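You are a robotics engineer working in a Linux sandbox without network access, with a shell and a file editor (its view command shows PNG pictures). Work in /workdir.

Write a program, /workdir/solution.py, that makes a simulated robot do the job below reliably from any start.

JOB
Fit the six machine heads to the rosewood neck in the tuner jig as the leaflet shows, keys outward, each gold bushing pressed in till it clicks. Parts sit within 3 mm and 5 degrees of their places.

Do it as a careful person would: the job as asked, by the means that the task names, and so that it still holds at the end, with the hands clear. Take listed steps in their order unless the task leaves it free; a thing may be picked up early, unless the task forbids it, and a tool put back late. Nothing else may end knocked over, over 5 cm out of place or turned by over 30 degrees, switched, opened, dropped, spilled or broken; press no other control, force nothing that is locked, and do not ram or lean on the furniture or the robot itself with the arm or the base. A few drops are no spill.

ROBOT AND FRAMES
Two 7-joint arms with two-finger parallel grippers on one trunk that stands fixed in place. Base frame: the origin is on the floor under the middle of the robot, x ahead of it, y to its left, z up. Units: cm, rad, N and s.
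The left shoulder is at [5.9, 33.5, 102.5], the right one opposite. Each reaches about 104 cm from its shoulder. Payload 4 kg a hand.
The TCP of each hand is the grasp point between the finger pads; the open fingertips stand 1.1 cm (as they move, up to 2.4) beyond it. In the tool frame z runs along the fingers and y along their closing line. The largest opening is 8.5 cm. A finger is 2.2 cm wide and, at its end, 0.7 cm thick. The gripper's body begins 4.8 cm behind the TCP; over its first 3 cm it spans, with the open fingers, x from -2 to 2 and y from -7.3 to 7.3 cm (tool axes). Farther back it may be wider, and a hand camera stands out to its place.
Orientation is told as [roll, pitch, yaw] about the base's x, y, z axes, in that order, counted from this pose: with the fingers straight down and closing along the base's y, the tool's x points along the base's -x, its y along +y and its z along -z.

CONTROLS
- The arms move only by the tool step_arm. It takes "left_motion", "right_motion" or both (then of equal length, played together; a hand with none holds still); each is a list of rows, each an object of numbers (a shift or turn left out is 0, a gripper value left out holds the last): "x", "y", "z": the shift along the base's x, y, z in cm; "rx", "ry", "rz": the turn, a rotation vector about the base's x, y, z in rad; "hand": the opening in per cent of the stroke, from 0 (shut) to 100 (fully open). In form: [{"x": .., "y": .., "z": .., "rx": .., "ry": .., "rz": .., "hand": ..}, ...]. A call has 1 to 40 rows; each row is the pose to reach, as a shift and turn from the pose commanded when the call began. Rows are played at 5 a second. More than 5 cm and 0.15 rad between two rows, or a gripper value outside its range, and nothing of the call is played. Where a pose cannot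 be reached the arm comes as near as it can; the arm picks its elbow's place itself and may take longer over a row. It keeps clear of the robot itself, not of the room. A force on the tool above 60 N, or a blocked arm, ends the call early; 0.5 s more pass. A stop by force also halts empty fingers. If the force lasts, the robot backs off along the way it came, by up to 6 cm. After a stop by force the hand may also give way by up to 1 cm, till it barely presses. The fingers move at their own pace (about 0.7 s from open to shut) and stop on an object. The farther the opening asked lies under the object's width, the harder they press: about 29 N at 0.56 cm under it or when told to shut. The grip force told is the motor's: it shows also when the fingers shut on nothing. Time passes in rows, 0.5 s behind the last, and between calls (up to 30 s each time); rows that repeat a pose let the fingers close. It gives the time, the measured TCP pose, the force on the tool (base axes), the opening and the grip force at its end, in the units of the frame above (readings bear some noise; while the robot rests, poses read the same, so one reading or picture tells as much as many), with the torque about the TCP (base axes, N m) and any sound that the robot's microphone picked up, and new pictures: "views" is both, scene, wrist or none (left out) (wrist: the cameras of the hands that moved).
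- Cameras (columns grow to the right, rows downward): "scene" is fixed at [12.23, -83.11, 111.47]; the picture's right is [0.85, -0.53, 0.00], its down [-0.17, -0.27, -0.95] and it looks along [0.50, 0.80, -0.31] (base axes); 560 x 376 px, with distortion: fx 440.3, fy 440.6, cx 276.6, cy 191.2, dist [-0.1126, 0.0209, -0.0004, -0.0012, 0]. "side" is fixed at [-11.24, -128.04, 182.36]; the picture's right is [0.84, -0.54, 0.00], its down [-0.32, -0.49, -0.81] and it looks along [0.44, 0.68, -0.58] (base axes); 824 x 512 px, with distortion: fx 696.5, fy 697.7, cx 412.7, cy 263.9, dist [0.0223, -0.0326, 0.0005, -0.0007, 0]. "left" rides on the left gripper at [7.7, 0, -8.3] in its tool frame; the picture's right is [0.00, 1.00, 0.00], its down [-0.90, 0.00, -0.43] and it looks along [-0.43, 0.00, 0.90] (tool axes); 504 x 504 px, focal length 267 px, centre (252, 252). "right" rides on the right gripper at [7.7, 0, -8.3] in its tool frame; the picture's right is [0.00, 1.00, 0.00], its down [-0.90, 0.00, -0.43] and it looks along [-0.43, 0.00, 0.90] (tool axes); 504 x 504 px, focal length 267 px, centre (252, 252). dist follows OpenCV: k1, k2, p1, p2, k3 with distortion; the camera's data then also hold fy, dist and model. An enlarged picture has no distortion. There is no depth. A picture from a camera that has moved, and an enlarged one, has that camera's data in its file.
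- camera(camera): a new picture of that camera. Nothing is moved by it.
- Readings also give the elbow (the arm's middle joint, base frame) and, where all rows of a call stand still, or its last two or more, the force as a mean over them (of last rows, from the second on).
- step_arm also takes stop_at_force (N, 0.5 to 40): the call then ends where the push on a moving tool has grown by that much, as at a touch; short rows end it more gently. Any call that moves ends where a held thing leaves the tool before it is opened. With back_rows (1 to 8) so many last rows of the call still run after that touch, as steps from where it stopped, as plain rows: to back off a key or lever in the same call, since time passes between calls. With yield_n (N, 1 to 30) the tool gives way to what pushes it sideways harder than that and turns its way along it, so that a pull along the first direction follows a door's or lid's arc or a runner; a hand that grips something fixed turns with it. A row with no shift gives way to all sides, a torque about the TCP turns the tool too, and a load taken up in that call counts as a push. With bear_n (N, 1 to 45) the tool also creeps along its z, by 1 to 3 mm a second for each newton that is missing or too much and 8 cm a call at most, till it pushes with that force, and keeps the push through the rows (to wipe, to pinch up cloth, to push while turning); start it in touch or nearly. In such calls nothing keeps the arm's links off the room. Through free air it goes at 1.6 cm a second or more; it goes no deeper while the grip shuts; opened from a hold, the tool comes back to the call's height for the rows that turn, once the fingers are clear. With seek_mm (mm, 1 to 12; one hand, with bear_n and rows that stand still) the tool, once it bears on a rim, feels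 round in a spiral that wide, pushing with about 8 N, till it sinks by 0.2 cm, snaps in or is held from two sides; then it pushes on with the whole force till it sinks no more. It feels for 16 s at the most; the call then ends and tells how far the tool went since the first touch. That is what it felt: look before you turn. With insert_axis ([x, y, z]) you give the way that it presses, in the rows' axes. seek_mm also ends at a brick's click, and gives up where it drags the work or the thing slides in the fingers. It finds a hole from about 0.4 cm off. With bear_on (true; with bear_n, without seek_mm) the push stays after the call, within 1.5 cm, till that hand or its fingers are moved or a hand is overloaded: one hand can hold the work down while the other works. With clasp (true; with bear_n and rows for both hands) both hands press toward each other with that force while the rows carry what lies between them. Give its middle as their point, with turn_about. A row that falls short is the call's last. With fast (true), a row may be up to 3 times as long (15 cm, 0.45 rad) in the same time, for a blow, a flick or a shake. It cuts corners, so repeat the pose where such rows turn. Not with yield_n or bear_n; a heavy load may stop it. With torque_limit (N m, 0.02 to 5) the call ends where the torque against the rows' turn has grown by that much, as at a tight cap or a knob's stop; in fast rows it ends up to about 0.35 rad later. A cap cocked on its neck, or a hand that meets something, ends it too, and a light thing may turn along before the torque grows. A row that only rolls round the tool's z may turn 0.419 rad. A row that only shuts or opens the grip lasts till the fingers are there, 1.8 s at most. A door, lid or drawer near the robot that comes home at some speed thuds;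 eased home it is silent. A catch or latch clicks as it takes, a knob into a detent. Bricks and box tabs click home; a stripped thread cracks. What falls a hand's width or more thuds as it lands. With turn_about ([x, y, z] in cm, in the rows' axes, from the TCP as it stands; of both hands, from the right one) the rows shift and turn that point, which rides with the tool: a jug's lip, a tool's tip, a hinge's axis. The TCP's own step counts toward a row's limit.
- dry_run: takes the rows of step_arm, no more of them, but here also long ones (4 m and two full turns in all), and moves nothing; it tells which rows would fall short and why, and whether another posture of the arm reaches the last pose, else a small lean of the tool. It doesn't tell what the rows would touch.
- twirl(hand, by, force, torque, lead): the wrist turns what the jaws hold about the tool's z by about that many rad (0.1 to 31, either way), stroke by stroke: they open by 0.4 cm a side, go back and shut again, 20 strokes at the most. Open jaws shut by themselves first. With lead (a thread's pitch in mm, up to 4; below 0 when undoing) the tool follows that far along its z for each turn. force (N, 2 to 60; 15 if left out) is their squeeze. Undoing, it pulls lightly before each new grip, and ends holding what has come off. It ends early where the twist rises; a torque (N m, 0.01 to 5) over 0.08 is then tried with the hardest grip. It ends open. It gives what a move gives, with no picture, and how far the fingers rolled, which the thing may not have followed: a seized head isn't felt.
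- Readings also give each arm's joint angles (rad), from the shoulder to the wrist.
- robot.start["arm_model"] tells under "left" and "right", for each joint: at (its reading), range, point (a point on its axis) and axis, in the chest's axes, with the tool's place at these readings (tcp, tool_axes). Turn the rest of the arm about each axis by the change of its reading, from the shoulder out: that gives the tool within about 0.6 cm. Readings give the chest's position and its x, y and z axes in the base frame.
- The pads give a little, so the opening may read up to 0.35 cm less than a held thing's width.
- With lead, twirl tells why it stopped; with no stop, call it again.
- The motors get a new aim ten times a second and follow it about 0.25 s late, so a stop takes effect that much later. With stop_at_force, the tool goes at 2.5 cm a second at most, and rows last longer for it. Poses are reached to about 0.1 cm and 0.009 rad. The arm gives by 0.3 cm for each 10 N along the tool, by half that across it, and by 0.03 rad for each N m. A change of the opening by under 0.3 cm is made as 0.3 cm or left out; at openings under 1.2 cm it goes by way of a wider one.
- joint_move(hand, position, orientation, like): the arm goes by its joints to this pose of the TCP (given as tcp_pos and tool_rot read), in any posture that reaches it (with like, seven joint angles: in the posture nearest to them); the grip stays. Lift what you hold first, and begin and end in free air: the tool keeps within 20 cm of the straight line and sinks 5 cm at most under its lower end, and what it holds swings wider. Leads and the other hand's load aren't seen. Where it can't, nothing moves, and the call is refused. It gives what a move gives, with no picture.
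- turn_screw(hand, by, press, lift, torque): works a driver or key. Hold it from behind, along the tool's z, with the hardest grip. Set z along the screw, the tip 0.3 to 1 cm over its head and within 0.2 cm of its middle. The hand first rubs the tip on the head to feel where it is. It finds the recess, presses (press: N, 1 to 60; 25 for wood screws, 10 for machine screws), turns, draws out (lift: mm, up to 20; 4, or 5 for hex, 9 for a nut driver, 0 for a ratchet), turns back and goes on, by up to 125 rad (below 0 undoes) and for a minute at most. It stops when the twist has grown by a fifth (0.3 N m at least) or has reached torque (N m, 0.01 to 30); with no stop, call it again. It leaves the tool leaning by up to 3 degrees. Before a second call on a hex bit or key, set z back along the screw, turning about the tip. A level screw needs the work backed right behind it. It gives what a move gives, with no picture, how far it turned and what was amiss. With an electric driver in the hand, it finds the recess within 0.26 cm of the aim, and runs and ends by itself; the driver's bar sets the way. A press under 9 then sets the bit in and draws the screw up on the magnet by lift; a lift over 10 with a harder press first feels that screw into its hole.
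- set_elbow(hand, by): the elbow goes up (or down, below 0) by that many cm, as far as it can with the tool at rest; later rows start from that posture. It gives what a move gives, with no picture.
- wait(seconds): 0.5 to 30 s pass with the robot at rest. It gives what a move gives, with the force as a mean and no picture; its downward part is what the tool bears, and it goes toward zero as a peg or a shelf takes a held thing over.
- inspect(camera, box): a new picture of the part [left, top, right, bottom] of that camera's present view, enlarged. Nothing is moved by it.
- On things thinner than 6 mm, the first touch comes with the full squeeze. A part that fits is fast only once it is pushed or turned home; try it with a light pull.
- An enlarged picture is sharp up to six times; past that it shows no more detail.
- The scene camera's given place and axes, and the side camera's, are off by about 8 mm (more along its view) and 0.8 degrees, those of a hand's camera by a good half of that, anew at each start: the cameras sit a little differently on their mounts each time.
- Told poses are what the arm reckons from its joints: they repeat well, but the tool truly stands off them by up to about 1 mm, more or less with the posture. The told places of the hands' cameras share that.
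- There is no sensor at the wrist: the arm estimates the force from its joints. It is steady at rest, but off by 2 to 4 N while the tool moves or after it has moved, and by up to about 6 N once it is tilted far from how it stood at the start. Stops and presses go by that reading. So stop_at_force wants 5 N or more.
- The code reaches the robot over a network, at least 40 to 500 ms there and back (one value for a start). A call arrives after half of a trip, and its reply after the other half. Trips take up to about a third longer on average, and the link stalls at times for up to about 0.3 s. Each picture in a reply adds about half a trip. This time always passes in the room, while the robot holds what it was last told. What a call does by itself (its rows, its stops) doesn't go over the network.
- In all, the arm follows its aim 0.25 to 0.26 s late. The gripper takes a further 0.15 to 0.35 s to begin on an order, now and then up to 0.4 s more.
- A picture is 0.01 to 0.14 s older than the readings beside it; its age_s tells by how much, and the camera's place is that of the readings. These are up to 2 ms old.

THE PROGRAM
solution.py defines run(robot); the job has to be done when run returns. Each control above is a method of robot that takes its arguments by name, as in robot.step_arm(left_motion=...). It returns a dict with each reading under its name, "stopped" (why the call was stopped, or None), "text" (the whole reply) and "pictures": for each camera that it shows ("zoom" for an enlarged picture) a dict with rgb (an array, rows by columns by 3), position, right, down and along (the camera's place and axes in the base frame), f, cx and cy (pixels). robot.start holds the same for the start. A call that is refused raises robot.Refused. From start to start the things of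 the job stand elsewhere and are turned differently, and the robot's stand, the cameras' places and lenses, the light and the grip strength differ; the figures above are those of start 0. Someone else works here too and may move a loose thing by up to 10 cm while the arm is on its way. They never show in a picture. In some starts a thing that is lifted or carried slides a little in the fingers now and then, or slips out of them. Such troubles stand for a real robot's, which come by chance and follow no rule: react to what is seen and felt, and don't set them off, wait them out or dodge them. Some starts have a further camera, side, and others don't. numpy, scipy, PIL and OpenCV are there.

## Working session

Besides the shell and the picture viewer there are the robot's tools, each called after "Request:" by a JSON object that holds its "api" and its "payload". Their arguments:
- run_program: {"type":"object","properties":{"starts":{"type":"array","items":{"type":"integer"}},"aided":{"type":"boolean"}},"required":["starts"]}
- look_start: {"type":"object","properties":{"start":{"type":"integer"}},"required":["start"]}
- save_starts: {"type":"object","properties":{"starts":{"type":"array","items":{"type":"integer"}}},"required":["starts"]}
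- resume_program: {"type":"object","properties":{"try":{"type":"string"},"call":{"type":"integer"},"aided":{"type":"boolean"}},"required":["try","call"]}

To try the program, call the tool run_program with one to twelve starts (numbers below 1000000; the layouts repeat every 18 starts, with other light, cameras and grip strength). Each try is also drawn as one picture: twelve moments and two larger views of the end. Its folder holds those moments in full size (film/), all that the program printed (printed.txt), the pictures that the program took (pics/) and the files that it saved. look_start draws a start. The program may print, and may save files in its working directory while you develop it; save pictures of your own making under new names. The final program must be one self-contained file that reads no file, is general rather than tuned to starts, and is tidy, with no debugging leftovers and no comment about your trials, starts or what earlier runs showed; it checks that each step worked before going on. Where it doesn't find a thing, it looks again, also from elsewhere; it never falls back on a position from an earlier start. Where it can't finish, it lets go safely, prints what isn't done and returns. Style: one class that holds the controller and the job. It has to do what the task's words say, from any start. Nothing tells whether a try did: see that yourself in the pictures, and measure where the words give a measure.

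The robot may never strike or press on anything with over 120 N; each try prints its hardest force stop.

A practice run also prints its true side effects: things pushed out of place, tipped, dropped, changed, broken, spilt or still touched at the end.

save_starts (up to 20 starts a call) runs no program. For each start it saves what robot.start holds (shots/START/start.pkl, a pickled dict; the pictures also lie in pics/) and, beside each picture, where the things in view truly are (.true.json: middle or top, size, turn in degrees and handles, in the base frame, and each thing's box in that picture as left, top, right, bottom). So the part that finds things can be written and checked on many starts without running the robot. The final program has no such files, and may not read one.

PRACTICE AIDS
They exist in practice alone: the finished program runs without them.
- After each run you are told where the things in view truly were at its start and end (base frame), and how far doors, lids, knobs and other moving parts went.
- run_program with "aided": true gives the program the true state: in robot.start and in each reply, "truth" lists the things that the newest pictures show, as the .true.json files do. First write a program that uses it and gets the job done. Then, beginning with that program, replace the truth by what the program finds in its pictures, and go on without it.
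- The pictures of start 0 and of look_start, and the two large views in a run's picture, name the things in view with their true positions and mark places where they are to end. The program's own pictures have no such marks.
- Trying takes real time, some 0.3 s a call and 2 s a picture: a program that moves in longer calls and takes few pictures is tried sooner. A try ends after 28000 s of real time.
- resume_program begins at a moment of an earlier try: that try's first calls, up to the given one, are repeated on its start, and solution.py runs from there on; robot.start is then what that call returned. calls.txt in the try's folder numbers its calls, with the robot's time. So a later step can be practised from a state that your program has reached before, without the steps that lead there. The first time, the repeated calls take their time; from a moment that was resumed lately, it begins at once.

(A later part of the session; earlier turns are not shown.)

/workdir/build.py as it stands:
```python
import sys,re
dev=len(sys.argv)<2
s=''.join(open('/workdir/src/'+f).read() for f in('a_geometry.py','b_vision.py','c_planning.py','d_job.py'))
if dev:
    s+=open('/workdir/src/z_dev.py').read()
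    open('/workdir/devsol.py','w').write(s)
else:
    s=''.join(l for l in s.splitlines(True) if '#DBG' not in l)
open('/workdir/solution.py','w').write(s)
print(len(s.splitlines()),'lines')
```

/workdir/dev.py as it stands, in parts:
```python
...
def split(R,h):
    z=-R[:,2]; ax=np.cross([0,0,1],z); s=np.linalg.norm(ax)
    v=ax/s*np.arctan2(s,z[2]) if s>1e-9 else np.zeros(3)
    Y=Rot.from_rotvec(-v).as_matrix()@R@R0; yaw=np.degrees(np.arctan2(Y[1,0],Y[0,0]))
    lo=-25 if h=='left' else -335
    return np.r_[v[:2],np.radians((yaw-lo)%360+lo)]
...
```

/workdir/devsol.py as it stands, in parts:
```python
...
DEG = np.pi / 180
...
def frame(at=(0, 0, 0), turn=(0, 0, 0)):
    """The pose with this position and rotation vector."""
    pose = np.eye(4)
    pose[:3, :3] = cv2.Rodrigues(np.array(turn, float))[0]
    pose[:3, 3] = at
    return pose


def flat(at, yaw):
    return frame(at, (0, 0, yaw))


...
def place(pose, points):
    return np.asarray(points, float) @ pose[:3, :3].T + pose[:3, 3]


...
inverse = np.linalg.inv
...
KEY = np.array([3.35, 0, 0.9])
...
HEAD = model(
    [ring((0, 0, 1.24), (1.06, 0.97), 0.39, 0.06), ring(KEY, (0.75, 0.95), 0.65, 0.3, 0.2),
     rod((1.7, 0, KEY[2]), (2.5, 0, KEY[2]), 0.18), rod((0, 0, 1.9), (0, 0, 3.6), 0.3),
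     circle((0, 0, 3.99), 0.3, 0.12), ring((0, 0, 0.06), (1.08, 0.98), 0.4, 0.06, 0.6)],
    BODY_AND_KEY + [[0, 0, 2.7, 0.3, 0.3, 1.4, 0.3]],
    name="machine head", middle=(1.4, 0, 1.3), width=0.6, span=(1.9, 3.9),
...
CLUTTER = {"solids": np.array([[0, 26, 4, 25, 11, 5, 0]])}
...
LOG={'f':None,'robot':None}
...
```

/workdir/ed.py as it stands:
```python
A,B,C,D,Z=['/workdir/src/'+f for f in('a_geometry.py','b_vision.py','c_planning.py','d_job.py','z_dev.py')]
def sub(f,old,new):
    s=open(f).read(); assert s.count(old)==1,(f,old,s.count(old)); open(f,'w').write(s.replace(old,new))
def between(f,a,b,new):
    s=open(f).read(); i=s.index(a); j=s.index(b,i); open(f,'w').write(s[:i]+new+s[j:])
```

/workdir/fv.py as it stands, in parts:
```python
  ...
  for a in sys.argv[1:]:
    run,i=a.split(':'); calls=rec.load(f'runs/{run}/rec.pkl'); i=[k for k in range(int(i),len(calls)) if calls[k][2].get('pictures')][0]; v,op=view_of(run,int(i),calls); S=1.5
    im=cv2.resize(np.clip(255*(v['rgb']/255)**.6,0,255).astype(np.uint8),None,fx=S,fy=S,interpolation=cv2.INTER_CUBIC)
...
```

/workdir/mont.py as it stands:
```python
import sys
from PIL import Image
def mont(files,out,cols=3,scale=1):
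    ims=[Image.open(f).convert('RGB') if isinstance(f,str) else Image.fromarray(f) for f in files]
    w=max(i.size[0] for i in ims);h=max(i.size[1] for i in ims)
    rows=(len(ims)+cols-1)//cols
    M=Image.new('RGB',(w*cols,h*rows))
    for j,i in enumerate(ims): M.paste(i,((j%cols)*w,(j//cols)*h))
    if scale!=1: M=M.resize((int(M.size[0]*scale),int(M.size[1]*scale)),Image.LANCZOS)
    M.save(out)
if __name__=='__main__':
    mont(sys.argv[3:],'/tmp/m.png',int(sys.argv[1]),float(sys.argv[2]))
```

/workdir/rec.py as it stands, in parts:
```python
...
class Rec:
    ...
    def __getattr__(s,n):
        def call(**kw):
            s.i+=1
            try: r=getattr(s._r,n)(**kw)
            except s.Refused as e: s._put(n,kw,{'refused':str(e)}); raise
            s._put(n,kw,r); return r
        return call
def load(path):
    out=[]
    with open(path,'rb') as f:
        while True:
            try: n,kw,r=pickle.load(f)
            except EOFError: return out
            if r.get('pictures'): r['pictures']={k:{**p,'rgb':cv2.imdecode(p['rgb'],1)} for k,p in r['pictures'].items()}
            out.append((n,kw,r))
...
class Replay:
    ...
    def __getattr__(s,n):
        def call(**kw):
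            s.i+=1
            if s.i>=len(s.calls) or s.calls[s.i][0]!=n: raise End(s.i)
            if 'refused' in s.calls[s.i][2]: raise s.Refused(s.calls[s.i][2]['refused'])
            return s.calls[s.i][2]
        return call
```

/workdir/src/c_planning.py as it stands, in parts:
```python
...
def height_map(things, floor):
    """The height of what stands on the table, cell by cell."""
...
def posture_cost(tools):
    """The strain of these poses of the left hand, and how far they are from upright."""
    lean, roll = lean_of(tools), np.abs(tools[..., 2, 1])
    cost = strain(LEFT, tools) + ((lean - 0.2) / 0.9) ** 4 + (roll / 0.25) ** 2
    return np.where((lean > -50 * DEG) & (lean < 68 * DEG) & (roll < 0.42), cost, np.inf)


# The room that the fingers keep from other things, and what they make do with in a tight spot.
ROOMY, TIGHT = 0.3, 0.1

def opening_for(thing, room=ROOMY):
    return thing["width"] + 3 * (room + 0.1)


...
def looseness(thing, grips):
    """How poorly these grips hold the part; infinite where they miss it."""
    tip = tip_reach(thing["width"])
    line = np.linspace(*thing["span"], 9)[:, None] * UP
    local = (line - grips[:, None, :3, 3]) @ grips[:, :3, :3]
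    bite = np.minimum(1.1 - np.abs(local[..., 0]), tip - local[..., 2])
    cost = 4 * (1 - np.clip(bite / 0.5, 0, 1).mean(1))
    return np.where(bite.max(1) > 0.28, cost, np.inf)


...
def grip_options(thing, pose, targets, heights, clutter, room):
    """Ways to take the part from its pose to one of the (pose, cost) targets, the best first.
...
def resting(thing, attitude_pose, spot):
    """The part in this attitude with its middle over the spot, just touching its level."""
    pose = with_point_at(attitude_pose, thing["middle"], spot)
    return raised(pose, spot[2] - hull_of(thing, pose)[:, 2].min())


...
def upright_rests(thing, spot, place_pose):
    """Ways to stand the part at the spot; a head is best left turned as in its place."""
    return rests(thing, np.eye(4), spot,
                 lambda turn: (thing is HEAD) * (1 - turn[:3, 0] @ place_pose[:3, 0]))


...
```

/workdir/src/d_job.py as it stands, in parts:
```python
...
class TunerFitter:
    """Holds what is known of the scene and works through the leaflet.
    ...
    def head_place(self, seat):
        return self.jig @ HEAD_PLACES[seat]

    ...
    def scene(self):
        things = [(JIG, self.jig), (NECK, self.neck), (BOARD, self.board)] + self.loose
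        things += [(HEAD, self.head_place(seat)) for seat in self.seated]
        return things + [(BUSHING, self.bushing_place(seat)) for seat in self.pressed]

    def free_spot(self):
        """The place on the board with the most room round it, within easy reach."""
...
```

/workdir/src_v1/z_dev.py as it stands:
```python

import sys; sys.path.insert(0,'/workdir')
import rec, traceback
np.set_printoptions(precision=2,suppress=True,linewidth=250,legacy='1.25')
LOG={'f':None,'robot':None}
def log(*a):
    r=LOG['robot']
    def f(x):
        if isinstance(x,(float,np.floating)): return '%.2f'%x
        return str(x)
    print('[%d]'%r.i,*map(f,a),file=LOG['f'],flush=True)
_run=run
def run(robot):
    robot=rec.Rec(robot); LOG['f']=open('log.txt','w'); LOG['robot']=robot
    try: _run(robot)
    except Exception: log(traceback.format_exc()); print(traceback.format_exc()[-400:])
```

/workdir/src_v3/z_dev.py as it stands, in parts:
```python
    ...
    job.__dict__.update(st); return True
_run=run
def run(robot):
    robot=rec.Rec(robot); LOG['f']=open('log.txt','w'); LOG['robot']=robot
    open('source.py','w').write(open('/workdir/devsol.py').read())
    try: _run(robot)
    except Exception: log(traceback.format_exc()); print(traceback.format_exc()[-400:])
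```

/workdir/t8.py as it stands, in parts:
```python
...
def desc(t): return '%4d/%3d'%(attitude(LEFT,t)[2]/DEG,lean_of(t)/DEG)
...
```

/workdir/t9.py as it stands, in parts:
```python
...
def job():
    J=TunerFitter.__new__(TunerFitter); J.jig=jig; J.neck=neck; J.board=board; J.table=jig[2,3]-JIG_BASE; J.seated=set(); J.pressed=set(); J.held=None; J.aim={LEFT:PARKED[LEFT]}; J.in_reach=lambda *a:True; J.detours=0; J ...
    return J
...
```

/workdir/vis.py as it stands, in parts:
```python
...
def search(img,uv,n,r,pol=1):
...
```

```bash
cd /workdir; python3 - <<'E'
exec(open('/workdir/ed.py').read())
sub(C,"ROOMY, TIGHT = 0.3, 0.1","ROOMY, TIGHT = 0.2, 0.1")
sub(C,'thing["width"] + 3 * (room + 0.1)','thing["width"] + 6 * room')
E
python3 build.py; cat > t11.py <<'E'
exec(open('/workdir/t9.py').read().rsplit("if __name__",1)[0])
J=job(); J.seated={0,1,2}; LOG['f']=sys.stdout
spot=J.free_spot(); print(spot)
pose=resting(HEAD,flat((0,0,0),180*DEG)@frame(turn=(np.pi/2,0,0)),spot)
H=height_map(J.scene(),J.table); cl=height_map([(CLUTTER,J.board)],J.table)
for yaw in (0,180):
  pose=resting(HEAD,flat((0,0,0),yaw*DEG)@frame(turn=(np.pi/2,0,0)),spot)
  for targets in ([(J.head_place(s),0) for s in (3,4,5)],upright_rests(HEAD,spot,J.head_place(3))):
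    for c,st,g,i in grip_options(HEAD,pose,targets,H,cl,ROOMY)[:4]:
        t=targets[i][0]
        print(yaw,len(targets),round(c,2),desc(st@g),desc(t@g),'L',looseness(HEAD,g[None]),'post',posture_cost(st@g),posture_cost(t@g),'key',place(inverse(g),KEY))
E
python3 t11.py
```

```text
1593 lines
[65.   29.1  74.89]
0 3 8.59   81/ 60 -104/-29 L [3.44] post 2.652395477831278 0.9702738700888908 key [0.85 3.24 3.25]
0 36 5.31   89/ 60  -90/-29 L [2.58] post 1.3771345730439903 0.4872104747073639 key [0.4  3.35 3.68]
0 36 5.73   90/ 52  -90/-37 L [2.68] post 0.9615243750902766 0.8711753144387732 key [0.77 3.35 3.73]
0 36 6.15  -90/-37   70/ 52 L [2.57] post 0.8646897417294187 0.6809730971219624 key [-1.44 -3.35  3.46]
0 36 6.23  -90/-45   69/ 45 L [2.83] post 1.4819047713210114 0.4308693994747191 key [-0.96 -3.35  3.56]
180 3 9.34  -98/ 60 -104/-29 L [3.44] post 2.4951554819885278 0.9702738700888908 key [0.85 3.24 3.25]
180 36 5.81  -90/ 67  -90/-22 L [1.4] post 1.866250325404543 0.2720183300669832 key [0.17 3.35 3.29]
180 36 6.15  -90/ 52  -90/-37 L [2.68] post 0.8248052360319738 0.8711753144387732 key [0.77 3.35 3.73]
180 36 6.17  -90/ 60  -90/-29 L [2.58] post 1.2368629299426903 0.4872104747073639 key [0.4  3.35 3.68]
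180 36 6.38  -90/ 45  -90/-45 L [2.75] post 0.5688218414753605 1.4873789676916735 key [1.11 3.35 3.66]
```

```bash
cd /workdir; python3 - <<'E'
exec(open('/workdir/ed.py').read())
between(C,"    cost = 4 * (1 - np.clip(bite","    return np.where(bite.max",'''    firm = np.clip(bite / 0.5, 0, 1).mean(1)
    cost = 4 * (1 - firm) + 15 * np.maximum(0.3 - firm, 0)
''')
between(Z,"_run=run","def run(robot):",'''_run=run
STRESS=[0.0,0.0,0]
class Dropper(rec.Rec):
    """practice only: my own drops, to try the recovery"""
    def step_arm(s,**kw):
        job=LOG.get('job'); call=rec.Rec.__getattr__(s,'step_arm')
        hand='left' if 'left_motion' in kw else 'right'; rows=kw[hand+'_motion']
        held=job and (job.held if hand=='left' else job.neck_in_hand is not None)
        if held and len(rows)>6 and 'stop_at_force' not in kw and s.drops<STRESS[2] and s.rng.random()<STRESS[hand=='right']:
            k=int(s.rng.integers(1,len(rows))); s.drops+=1
            rows=[dict(r) for r in rows[:k+5]]
            for r in rows[k:]: r['hand']=35 if hand=='left' else 85
            r=dict(call(**{hand+'_motion':rows})); r['stopped']='the held thing left the tool (my own drop)'; r[hand+'_opening']=0.0
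            return r
        return call(**kw)
_init=TunerFitter.__init__
def init(s,robot): _init(s,robot); LOG['job']=s
TunerFitter.__init__=init
''')
sub(Z,"robot=rec.Rec(robot);","robot=Dropper(robot); robot.drops=0; robot.rng=np.random.default_rng(int(robot.start['pictures']['left']['rgb'].sum()));")
E
sed -i 's/^STRESS=.*/STRESS=[0.45,0.0,12]/' src/z_dev.py; python3 build.py; cat sm.py
```

```text
1611 lines
"""sm.py run-prefix : short summary per run"""
import sys,glob,re,numpy as np
for d in sorted(glob.glob(f'runs/{sys.argv[1]}_start*'),key=lambda s:int(s.split('start')[1])):
    L=open(d+'/log.txt').read().splitlines(); print('==',d,len(L))
    for l in L:
        w=l.split()
        if len(w)<2: continue
        if w[1]=='calibrated' and float(w[-1])>.035: print(l[:140])
        if w[1]=='press' and w[3]!='True' or w[1] in('TROUBLE','Traceback','SKIP') or 'Error' in l or 'left the tool' in l or 'out of reach' in l or 'thud' in l: print(w[0],'SLIP',w[2],re.search(r'row \d+',l)[0]) if 'left the tool' in l else print(re.sub(r'\s+',' ',l)[:60],re.sub(r'\s+',' ',l)[60:][-90:])
        if w[1] in('seat','thread') and w[2]!='0': print(l[:100])
        if w[1]=='held':
            v=[float(x) for x in re.findall(r'-?\d+\.\d*',l)]
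            if v[-1]<0.6 or np.abs(v[3:6]).max()>.3 or np.abs(v[6:9]).max()>4: print(l[:120])
        if w[1] in('hover','post','examined','check','refit','on','neck','found') and w[2]!='off' and float(w[-1])<0.58: print(l[:120])
```

```bash
cd /workdir; python3 - <<'E'
s=open('sm.py').read()
s=s.replace("print(w[0],'SLIP',w[2],re.search(r'row \\d+',l)[0]) if","print(w[0],'DROP' if 'my own' in l else 'SLIP',end=' ' if 'my own' in l else '\\n') if")
s=s.replace("        if len(w)<2: continue\n","        if len(w)<2 or 'stopped on its way' in l or (w[1]=='check' and float(w[-1])<.42): continue\n")
open('sm.py','w').write(s)
E
```

```text
(no output)
```

Request:
{"api": "run_program", "payload": {"starts": [8,13,14,17], "aided": true}}

```text
start 8: the program ran to its end; ended at 2058 s after 1019 calls; force stops 0; side effects: none; picture: runs/016_start8/film.png
truly, at the start (base frame, cm): tuner jig middle [73.0, -16.5, 76.0], turned -90.0 degrees; rosewood neck middle [55.5, -17.2, 75.3], turned -93.0 degrees; machine head middle [57.5, 31.6, 76.9], turned -86.0 degrees; machine head middle [52.8, 23.4, 76.9], turned 99.0 degrees; machine head middle [57.5, 19.5, 76.9], turned -90.0 degrees; machine head middle [66.0, 31.4, 76.9], turned -93.0 degrees; machine head middle [66.0, 25.3, 76.9], turned -96.0 degrees; machine head middle [68.0, 18.1, 76.9], turned -42.0 degrees; gold bushing middle [74.9, 16.1, 75.6], turned 159.0 degrees; gold bushing middle [73.3, 27.4, 75.6], turned -17.0 degrees; gold bushing middle [58.2, 27.9, 75.6], turned 164.0 degrees; gold bushing middle [81.0, 31.5, 75.6], turned -180.0 degrees; gold bushing middle [74.7, 33.3, 75.6], turned -168.0 degrees; gold bushing middle [81.5, 21.7, 75.6], turned 174.0 degrees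; tuner board middle [68.5, 25.5, 74.9], turned -90.0 degrees; grey t-shirt middle [66.5, 50.6, 78.1], its own corners (two of the hem, then the upper outer ends) [[52.9, 55.0, 74.2], [66.5, 52.4, 74.1], [57.9, 42.9, 74.3], [59.5, 58.5, 74.1]], the middle of its top edge [80.4, 49.7, 74.9], 13% lying open
truly, at the end (base frame, cm): tuner jig middle [73.0, -16.5, 76.0], turned -90.0 degrees; rosewood neck middle [55.5, -17.2, 75.3], turned -93.0 degrees; machine head middle [66.4, 16.7, 75.6], turned 163.0 degrees; machine head middle [69.0, 5.8, 77.4], turned 89.0 degrees; machine head middle [75.3, 14.9, 75.1], turned -97.0 degrees; machine head middle [77.0, 5.8, 77.4], turned -91.0 degrees; machine head middle [77.1, 1.8, 77.4], turned -90.0 degrees; machine head middle [74.1, -8.3, 76.1], turned 64.0 degrees; gold bushing middle [74.9, 16.1, 75.6], turned 159.0 degrees; gold bushing middle [73.3, 27.4, 75.6], turned -17.0 degrees; gold bushing middle [58.2, 27.9, 75.6], turned 164.0 degrees; gold bushing middle [81.0, 31.5, 75.6], turned 180.0 degrees; gold bushing middle [74.7, 33.3, 75.6], turned -168.0 degrees; gold bushing middle [81.5, 21.7, 75.6], turned 174.0 degrees; tuner board middle [68.5, 25.5, 74.9], turned -90.0 degrees; grey t-shirt middle [66.5, 50.6, 78.1], its own corners (two of the hem, then the upper outer ends) [[52.9, 55.0, 74.2], [66.5, 52.4, 74.1], [57.9, 42.9, 74.3], [59.5, 58.5, 74.1]], the middle of its top edge [80.4, 49.7, 74.9], 13% lying open
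e is no way to grip a machine head
Passing over a part: there is no way to grip a machine head
Passing over a part: there is no way to grip a machine head
Looking afresh: no machine head was found that can be gripped
Passing over a part: there is no way to grip a machine head
Passing over a part: there is no way to grip a machine head
Passing over a part: there is no way to grip a machine head
Looking afresh: no machine head was found that can be gripped
Passing over a part: there is no way to grip a machine head
Passing over a part: there is no way to grip a machine head
Passing over a part: there is no way to grip a machine head
Looking afresh: no machine head was found that can be gripped
Passing over a part: there is no way to grip a machine head
Passing over a part: there is no way to grip a machine head
Passing over a part: there is no way to grip a machine head
Looking afresh: no machine head was found that can be gripped
Passing over a part: there is no way to grip a machine head
Passing over a part: there is no way to grip a machine head
Passing over a part: there is no way to grip a machine head
Looking afresh: no machine head was found that can be gripped
Passing over a part: there is no way to grip a machine head
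Passing over a part: there is no way to grip a machine head
Passing over a part: there is no way to grip a machine head
Looking afresh: no machine head was found that can be gripped
Passing over a part: there is no way to grip a machine head
Passing over a part: there is no way to grip a machine head
Passing over a part: there is no way to grip a machine head
Looking afresh: no machine head was found that can be gripped
Passing over a part: there is no way to grip a machine head
Passing over a part: there is no way to grip a machine head
Passing over a part: there is no way to grip a machine head
Looking afresh: no machine head was found that can be gripped
Passing over a part: there is no way to grip a machine head
Passing over a part: there is no way to grip a machine head
Passing over a part: there is no way to grip a machine head
Looking afresh: no machine head was found that can be gripped
Passing over a part: there is no way to grip a machine head
Passing over a part: there is no way to grip a machine head
Passing over a part: there is no way to grip a machine head
Looking afresh: no machine head was found that can be gripped
Not done: 3 machine heads are not in their pockets, the neck is not laid, 6 bushings are not pressed in.

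start 13: the program ran to its end; ended at 1427 s after 918 calls; force stops 0; side effects: none; picture: runs/016_start13/film.png
truly, at the start (base frame, cm): tuner jig middle [73.0, -26.5, 76.0], turned -90.0 degrees; rosewood neck middle [54.4, -25.5, 75.3], turned -89.0 degrees; machine head middle [55.7, 21.8, 76.9], turned 123.0 degrees; machine head middle [53.5, 14.8, 76.9], turned 48.0 degrees; machine head middle [57.5, 9.5, 76.9], turned -90.0 degrees; machine head middle [62.9, 10.2, 76.9], turned -167.0 degrees; machine head middle [66.0, 15.3, 76.9], turned -96.0 degrees; machine head middle [70.8, 7.5, 76.9], turned 89.0 degrees; gold bushing middle [74.8, 13.8, 75.6], turned -34.0 degrees; gold bushing middle [64.3, 19.3, 75.6], turned 159.0 degrees; gold bushing middle [70.9, 18.6, 75.6], turned -31.0 degrees; gold bushing middle [79.6, 23.2, 75.6], turned 115.0 degrees; gold bushing middle [82.4, 19.9, 75.6], turned -171.0 degrees; gold bushing middle [81.0, 9.5, 75.6], turned -180.0 degrees; grey t-shirt middle [66.5, 40.6, 78.1], its own corners (two of the hem, then the upper outer ends) [[52.9, 45.0, 74.2], [66.5, 42.4, 74.1], [57.9, 32.9, 74.3], [59.5, 48.5, 74.1]], the middle of its top edge [80.4, 39.7, 74.9], 13% lying open; tuner board middle [68.5, 15.5, 74.9], turned -90.0 degrees
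truly, at the end (base frame, cm): tuner jig middle [73.0, -26.5, 76.0], turned -90.0 degrees; rosewood neck middle [73.0, -27.4, 78.0], turned -90.0 degrees; machine head middle [69.1, -8.3, 77.4], turned 90.0 degrees; machine head middle [69.1, -12.3, 77.4], turned 90.0 degrees; machine head middle [77.1, -8.3, 77.4], turned -90.0 degrees; machine head middle [77.1, -4.3, 77.4], turned -90.0 degrees; machine head middle [77.1, -12.3, 77.4], turned -90.0 degrees; machine head middle [69.1, -4.3, 77.4], turned 90.0 degrees; gold bushing middle [70.5, -4.3, 78.2], turned -23.0 degrees; gold bushing middle [75.5, -4.3, 78.2], turned 82.0 degrees; gold bushing middle [70.5, -8.3, 78.2], turned -25.0 degrees; gold bushing middle [70.5, -12.3, 78.2], turned 141.0 degrees; gold bushing middle [75.5, -8.3, 78.2], turned 168.0 degrees; gold bushing middle [75.5, -12.3, 78.2], turned -152.0 degrees; grey t-shirt middle [66.5, 40.6, 78.1], its own corners (two of the hem, then the upper outer ends) [[52.9, 45.0, 74.2], [66.5, 42.4, 74.1], [57.9, 32.9, 74.3], [59.5, 48.5, 74.1]], the middle of its top edge [80.4, 39.7, 74.9], 13% lying open; tuner board middle [68.5, 15.5, 74.9], turned -90.0 degrees
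Looking afresh: the left hand was stopped on its way
Looking afresh: the left hand was stopped on its way
Looking afresh: the left hand was stopped on its way
Looking afresh: the left hand was stopped on its way
Looking afresh: the left hand was stopped on its way
Looking afresh: the left hand was stopped on its way
Looking afresh: the left hand was stopped on its way
Looking afresh: the left hand was stopped on its way
Looking afresh: the left hand was stopped on its way
Looking afresh: the left hand was stopped on its way
Looking afresh: the left hand was stopped on its way
Looking afresh: the left hand was stopped on its way
Looking afresh: the left hand was stopped on its way
Looking afresh: the left hand was stopped on its way
Done: six machine heads are fitted and six bushings pressed in.

start 14: the program ran to its end; ended at 1024 s after 639 calls; force stops 0; side effects: none; picture: runs/016_start14/film.png
truly, at the start (base frame, cm): tuner jig middle [73.0, -21.5, 76.0], turned -90.0 degrees; rosewood neck middle [55.5, -21.5, 75.3], turned -92.0 degrees; machine head middle [54.8, 26.6, 76.9], turned -3.0 degrees; machine head middle [57.5, 20.6, 76.9], turned -86.0 degrees; machine head middle [57.5, 14.5, 76.9], turned -90.0 degrees; machine head middle [70.2, 26.7, 76.9], turned -134.0 degrees; machine head middle [68.5, 17.7, 76.9], turned -53.0 degrees; machine head middle [60.0, 9.0, 76.0], turned -95.0 degrees; gold bushing middle [76.0, 26.5, 75.6], turned 180.0 degrees; gold bushing middle [63.3, 23.6, 75.6], turned -63.0 degrees; gold bushing middle [76.7, 23.1, 75.6], turned 23.0 degrees; gold bushing middle [81.0, 26.5, 75.6], turned -180.0 degrees; gold bushing middle [80.9, 23.2, 75.6], turned 150.0 degrees; gold bushing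 middle [82.3, 12.8, 75.6], turned -52.0 degrees; tuner board middle [68.5, 20.5, 74.9], turned -90.0 degrees; grey t-shirt middle [66.5, 45.6, 78.1], its own corners (two of the hem, then the upper outer ends) [[52.9, 50.0, 74.2], [66.5, 47.4, 74.1], [57.9, 37.9, 74.3], [59.5, 53.5, 74.1]], the middle of its top edge [80.4, 44.7, 74.9], 13% lying open
truly, at the end (base frame, cm): tuner jig middle [73.0, -21.5, 76.0], turned -90.0 degrees; rosewood neck middle [55.5, -21.5, 75.3], turned -92.0 degrees; machine head middle [71.7, -9.9, 78.4], turned -7.0 degrees; machine head middle [77.0, 0.9, 77.4], turned -89.0 degrees; machine head middle [77.0, -3.1, 77.4], turned -88.0 degrees; machine head middle [69.1, -3.2, 77.4], turned 90.0 degrees; machine head middle [76.9, -7.2, 77.4], turned -89.0 degrees; machine head middle [69.0, 0.8, 77.4], turned 90.0 degrees; gold bushing middle [76.0, 26.5, 75.6], turned 180.0 degrees; gold bushing middle [63.3, 23.6, 75.6], turned -63.0 degrees; gold bushing middle [76.7, 23.1, 75.6], turned 23.0 degrees; gold bushing middle [81.0, 26.5, 75.6], turned 180.0 degrees; gold bushing middle [80.9, 23.2, 75.6], turned 150.0 degrees; gold bushing middle [82.3, 12.8, 75.6], turned -52.0 degrees; grey t-shirt middle [66.5, 45.6, 78.1], its own corners (two of the hem, then the upper outer ends) [[52.9, 50.0, 74.2], [66.5, 47.4, 74.1], [57.9, 37.9, 74.3], [59.5, 53.5, 74.1]], the middle of its top edge [80.4, 44.7, 74.9], 13% lying open; tuner board middle [68.5, 20.5, 74.9], turned -90.0 degrees
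Looking afresh: the left hand was stopped on its way
Looking afresh: the left hand was stopped on its way
Looking afresh: the left hand was stopped on its way
Looking afresh: the left hand was stopped on its way
Looking afresh: the machine head sits badly in the fingers
Looking afresh: the left hand was stopped on its way
Passing over a part: a machine head is not where it was
Looking afresh: no machine head was found that can be gripped
Passing over a part: a machine head is not where it was
Looking afresh: no machine head was found that can be gripped
Passing over a part: a machine head is not where it was
Looking afresh: no machine head was found that can be gripped
Passing over a part: a machine head is not where it was
Looking afresh: no machine head was found that can be gripped
Passing over a part: a machine head is not where it was
Looking afresh: no machine head was found that can be gripped
Passing over a part: a machine head is not where it was
Looking afresh: no machine head was found that can be gripped
Passing over a part: a machine head is not where it was
Looking afresh: no machine head was found that can be gripped
Passing over a part: a machine head is not where it was
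Looking afresh: no machine head was found that can be gripped
Passing over a part: a machine head is not where it was
Looking afresh: no machine head was found that can be gripped
Passing over a part: a machine head is not where it was
Looking afresh: no machine head was found that can be gripped
Not done: 1 machine heads are not in their pockets, the neck is not laid, 6 bushings are not pressed in.

start 17: the program ran to its end; ended at 2195 s after 1236 calls; force stops 0; side effects: none; picture: runs/016_start17/film.png
truly, at the start (base frame, cm): tuner jig middle [73.0, -26.5, 76.0], turned -90.0 degrees; rosewood neck middle [54.0, -30.5, 75.3], turned -90.0 degrees; machine head middle [57.5, 21.6, 76.9], turned -86.0 degrees; machine head middle [64.2, 23.6, 76.9], turned -44.0 degrees; machine head middle [53.0, 6.4, 76.9], turned 91.0 degrees; machine head middle [64.6, 6.8, 76.9], turned -88.0 degrees; machine head middle [58.5, 11.1, 76.9], turned -102.0 degrees; machine head middle [65.8, 15.0, 76.9], turned -127.0 degrees; gold bushing middle [58.7, 4.7, 74.7], turned -124.0 degrees; gold bushing middle [71.3, 7.6, 75.6], turned -136.0 degrees; gold bushing middle [76.0, 17.5, 75.6], turned -139.0 degrees; gold bushing middle [81.0, 21.5, 75.6], turned 180.0 degrees; gold bushing middle [75.3, 24.2, 75.6], turned -3.0 degrees; gold bushing middle [81.8, 13.5, 75.6], turned 76.0 degrees; tuner board middle [68.5, 15.5, 74.9], turned -90.0 degrees; grey t-shirt middle [66.5, 40.6, 78.1], its own corners (two of the hem, then the upper outer ends) [[52.9, 45.0, 74.2], [66.5, 42.4, 74.1], [57.9, 32.9, 74.3], [59.5, 48.4, 74.1]], the middle of its top edge [80.4, 39.7, 74.9], 13% lying open
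truly, at the end (base frame, cm): tuner jig middle [73.0, -26.5, 76.0], turned -90.0 degrees; rosewood neck middle [72.9, -27.3, 78.0], turned -90.0 degrees; machine head middle [76.9, -4.2, 77.4], turned -90.0 degrees; machine head middle [69.0, -12.2, 77.4], turned 90.0 degrees; machine head middle [69.0, -8.2, 77.4], turned 91.0 degrees; machine head middle [69.0, -4.2, 77.4], turned 90.0 degrees; machine head middle [76.9, -8.2, 77.4], turned -91.0 degrees; machine head middle [76.9, -12.2, 77.4], turned -91.0 degrees; gold bushing middle [68.0, -6.7, 76.1], turned -24.0 degrees; gold bushing middle [75.4, -4.2, 78.2], turned 172.0 degrees; gold bushing middle [75.4, -8.2, 78.2], turned 116.0 degrees; gold bushing middle [75.4, -12.2, 78.2], turned 115.0 degrees; gold bushing middle [73.9, -3.5, 78.8], turned -96.0 degrees; gold bushing middle [70.4, -12.2, 78.2], turned 20.0 degrees; grey t-shirt middle [66.5, 40.6, 78.1], its own corners (two of the hem, then the upper outer ends) [[52.9, 45.0, 74.2], [66.5, 42.4, 74.1], [57.9, 32.9, 74.3], [59.5, 48.4, 74.1]], the middle of its top edge [80.4, 39.7, 74.9], 13% lying open; tuner board middle [68.5, 15.5, 74.9], turned -90.0 degrees
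here it was
Passing over a part: a bushing is not where it was
Passing over a part: a bushing is not where it was
Passing over a part: a bushing is not where it was
Looking afresh: no bushing was found that can be gripped
Passing over a part: a bushing is not where it was
Looking afresh: no bushing was found that can be gripped
Passing over a part: a bushing is not where it was
Passing over a part: a bushing is not where it was
Passing over a part: a bushing is not where it was
Passing over a part: a bushing is not where it was
Looking afresh: no bushing was found that can be gripped
Passing over a part: there is no way to grip a bushing
Passing over a part: a bushing is not where it was
Passing over a part: a bushing is not where it was
Looking afresh: no bushing was found that can be gripped
Passing over a part: a bushing is not where it was
Passing over a part: there is no way to grip a bushing
Passing over a part: a bushing is not where it was
Passing over a part: a bushing is not where it was
Looking afresh: no bushing was found that can be gripped
Passing over a part: a bushing is not where it was
Looking afresh: no bushing was found that can be gripped
Passing over a part: a bushing is not where it was
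Passing over a part: there is no way to grip a bushing
Passing over a part: a bushing is not where it was
Passing over a part: a bushing is not where it was
Looking afresh: no bushing was found that can be gripped
Passing over a part: there is no way to grip a bushing
Looking afresh: no bushing was found that can be gripped
Passing over a part: a bushing is not where it was
Passing over a part: a bushing is not where it was
Passing over a part: a bushing is not where it was
Passing over a part: a bushing is not where it was
Looking afresh: no bushing was found that can be gripped
Passing over a part: a bushing is not where it was
Passing over a part: a bushing is not where it was
Passing over a part: a bushing is not where it was
Looking afresh: no bushing was found that can be gripped
Passing over a part: a bushing is not where it was
Passing over a part: a bushing is not where it was
Passing over a part: a bushing is not where it was
Passing over a part: a bushing is not where it was
Looking afresh: no bushing was found that can be gripped
Passing over a part: there is no way to grip a bushing
Looking afresh: no bushing was found that can be gripped
Not done: 0 machine heads are not in their pockets, the neck is laid, 2 bushings are not pressed in.
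```

```bash
cd /workdir; for s in 8 13 14 17; do echo == $s $(grep -c "my own" runs/016_start$s/log.txt) drops $(grep -c "left the tool;" runs/016_start$s/log.txt) slips; done; grep "examined" runs/016_start8/log.txt | tail -3; grep "examined" runs/016_start14/log.txt | tail -2;  grep -B1 "examined" runs/016_start17/log.txt | tail -24 | cut -c1-170;  grep "bushings" runs/016_start17/log.txt | tail -3 | cut -c1-220
```

```text
== 8 8 drops 0 slips
== 13 12 drops 2 slips
== 14 5 drops 0 slips
== 17 9 drops 0 slips
[1004] examined machine head [74.19 -5.8  76.65] 105.23 -38.57 0.69
[1010] examined machine head [73.6  13.14 74.9 ] 87.53 -8.00 0.69
[1016] examined machine head [67.43 14.32 75.08] 89.38 179.55 0.73
[607] examined machine head [ 66.96 -25.15  78.39] 127.25 88.60 0.38
[636] examined machine head [69.6  -8.15 79.81] 70.06 -21.09 0.42
--
[1145]    truth [('machin', [69.0, -8.2, 77.4], 0, 91.0), ('gold b', [68.0, -6.7, 76.1], 88, -24.0)]
[1145] examined bushing [66.43 -8.28 76.13] 93.00 0.92 0.43
--
[1150] move left [ 84.38 -18.88  86.77] [-0.05 -0.03 -0.01] [-0.12 -0.18 -0.05] [0.3, 0.5, -0.1] 8.53  []
[1151] examined bushing [0. 0. 0.] 0.00 0.00 0.00
--
[1156] move left [ 84.42 -19.82  86.83] [ 0.01  0.04 -0.02] [-0.05  0.03 -0.13] [0.3, 1.4, 0.2] 8.53  []
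[1157] examined bushing [ 94.73 -21.28  76.44] 99.98 15.18 0.39
--
[1186]    truth [('machin', [69.0, -8.2, 77.4], 0, 91.0), ('gold b', [68.0, -6.7, 76.1], 88, -24.0)]
[1186] examined bushing [66.45 -8.34 76.44] 81.12 1.04 0.41
--
[1191] move left [68.78 -0.79 87.32] [ 0.09 -0.03 -0.  ] [0.06 0.01 0.05] [-0.5, 1.0, -0.5] 8.53  []
[1192] examined bushing [69.21 -1.06 78.69] 180.00 41.23 0.27
--
[1198]    truth [('machin', [69.0, -8.2, 77.4], 0, 91.0), ('gold b', [68.0, -6.7, 76.1], 88, -24.0)]
[1198] examined bushing [66.41 -8.31 76.18] 96.38 0.70 0.44
--
[1204]    truth [('machin', [69.0, -8.2, 77.4], 0, 91.0)]
[1204] examined bushing [0. 0. 0.] 0.00 0.00 0.00
--
[1233]    truth [('machin', [69.0, -8.2, 77.4], 0, 91.0), ('gold b', [68.0, -6.7, 76.1], 88, -24.0)]
[1233] examined bushing [68.26 -6.09 76.25] 88.40 -2.47 0.72
[1139] bushings [(array([67.7, -7. , 76.9]), 0.17), (array([ 92.2, -20.7,  79. ]), 0.1), (array([ 92.7, -22. ,  79. ]), 0.09)] board [68.5  15.52 74.87] neck [72.93 -8.24 76.68]
[1180] bushings [(array([67.2, -8.2, 76.6]), 0.28), (array([69.7, -1. , 78. ]), 0.22), (array([67.7, -7. , 76.6]), 0.2), (array([70.2, -9.5, 75.9]), 0.19)] board [68.52 15.53 74.86] neck [72.94 -8.25 76.67]
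[1227] bushings [(array([67.7, -7. , 75.9]), 0.14)] board [68.51 15.53 74.87] neck [72.93 -8.26 76.66]
```

```bash
cd /workdir; cat > pv.py <<'E'
"""pv.py run:idx ... : the raw pictures"""
import sys,rec,cv2
from mont import mont
ims=[];C={}
for a in sys.argv[1:]:
    run,i=a.split(':')
    if run not in C: C={run:rec.load(f'runs/{run}/rec.pkl')}
    calls=C[run]; i=[k for k in range(int(i),len(calls)) if calls[k][2].get('pictures')][0]
    im=cv2.resize(list(calls[i][2]['pictures'].values())[0]['rgb'],(400,400),interpolation=cv2.INTER_AREA); cv2.putText(im,run[4:]+':%d'%i,(5,20),0,.6,(255,255,0),2); ims.append(im)
mont(ims,'/tmp/m.png',min(4,len(ims)),1)
E
python3 pv.py 016_start8:1000 016_start8:1004 016_start8:1010 016_start8:1016 016_start14:632 016_start14:634 016_start14:636 016_start14:612 016_start17:1229 016_start17:1231 016_start17:1233 016_start17:1208
```

```text
(no output)
```

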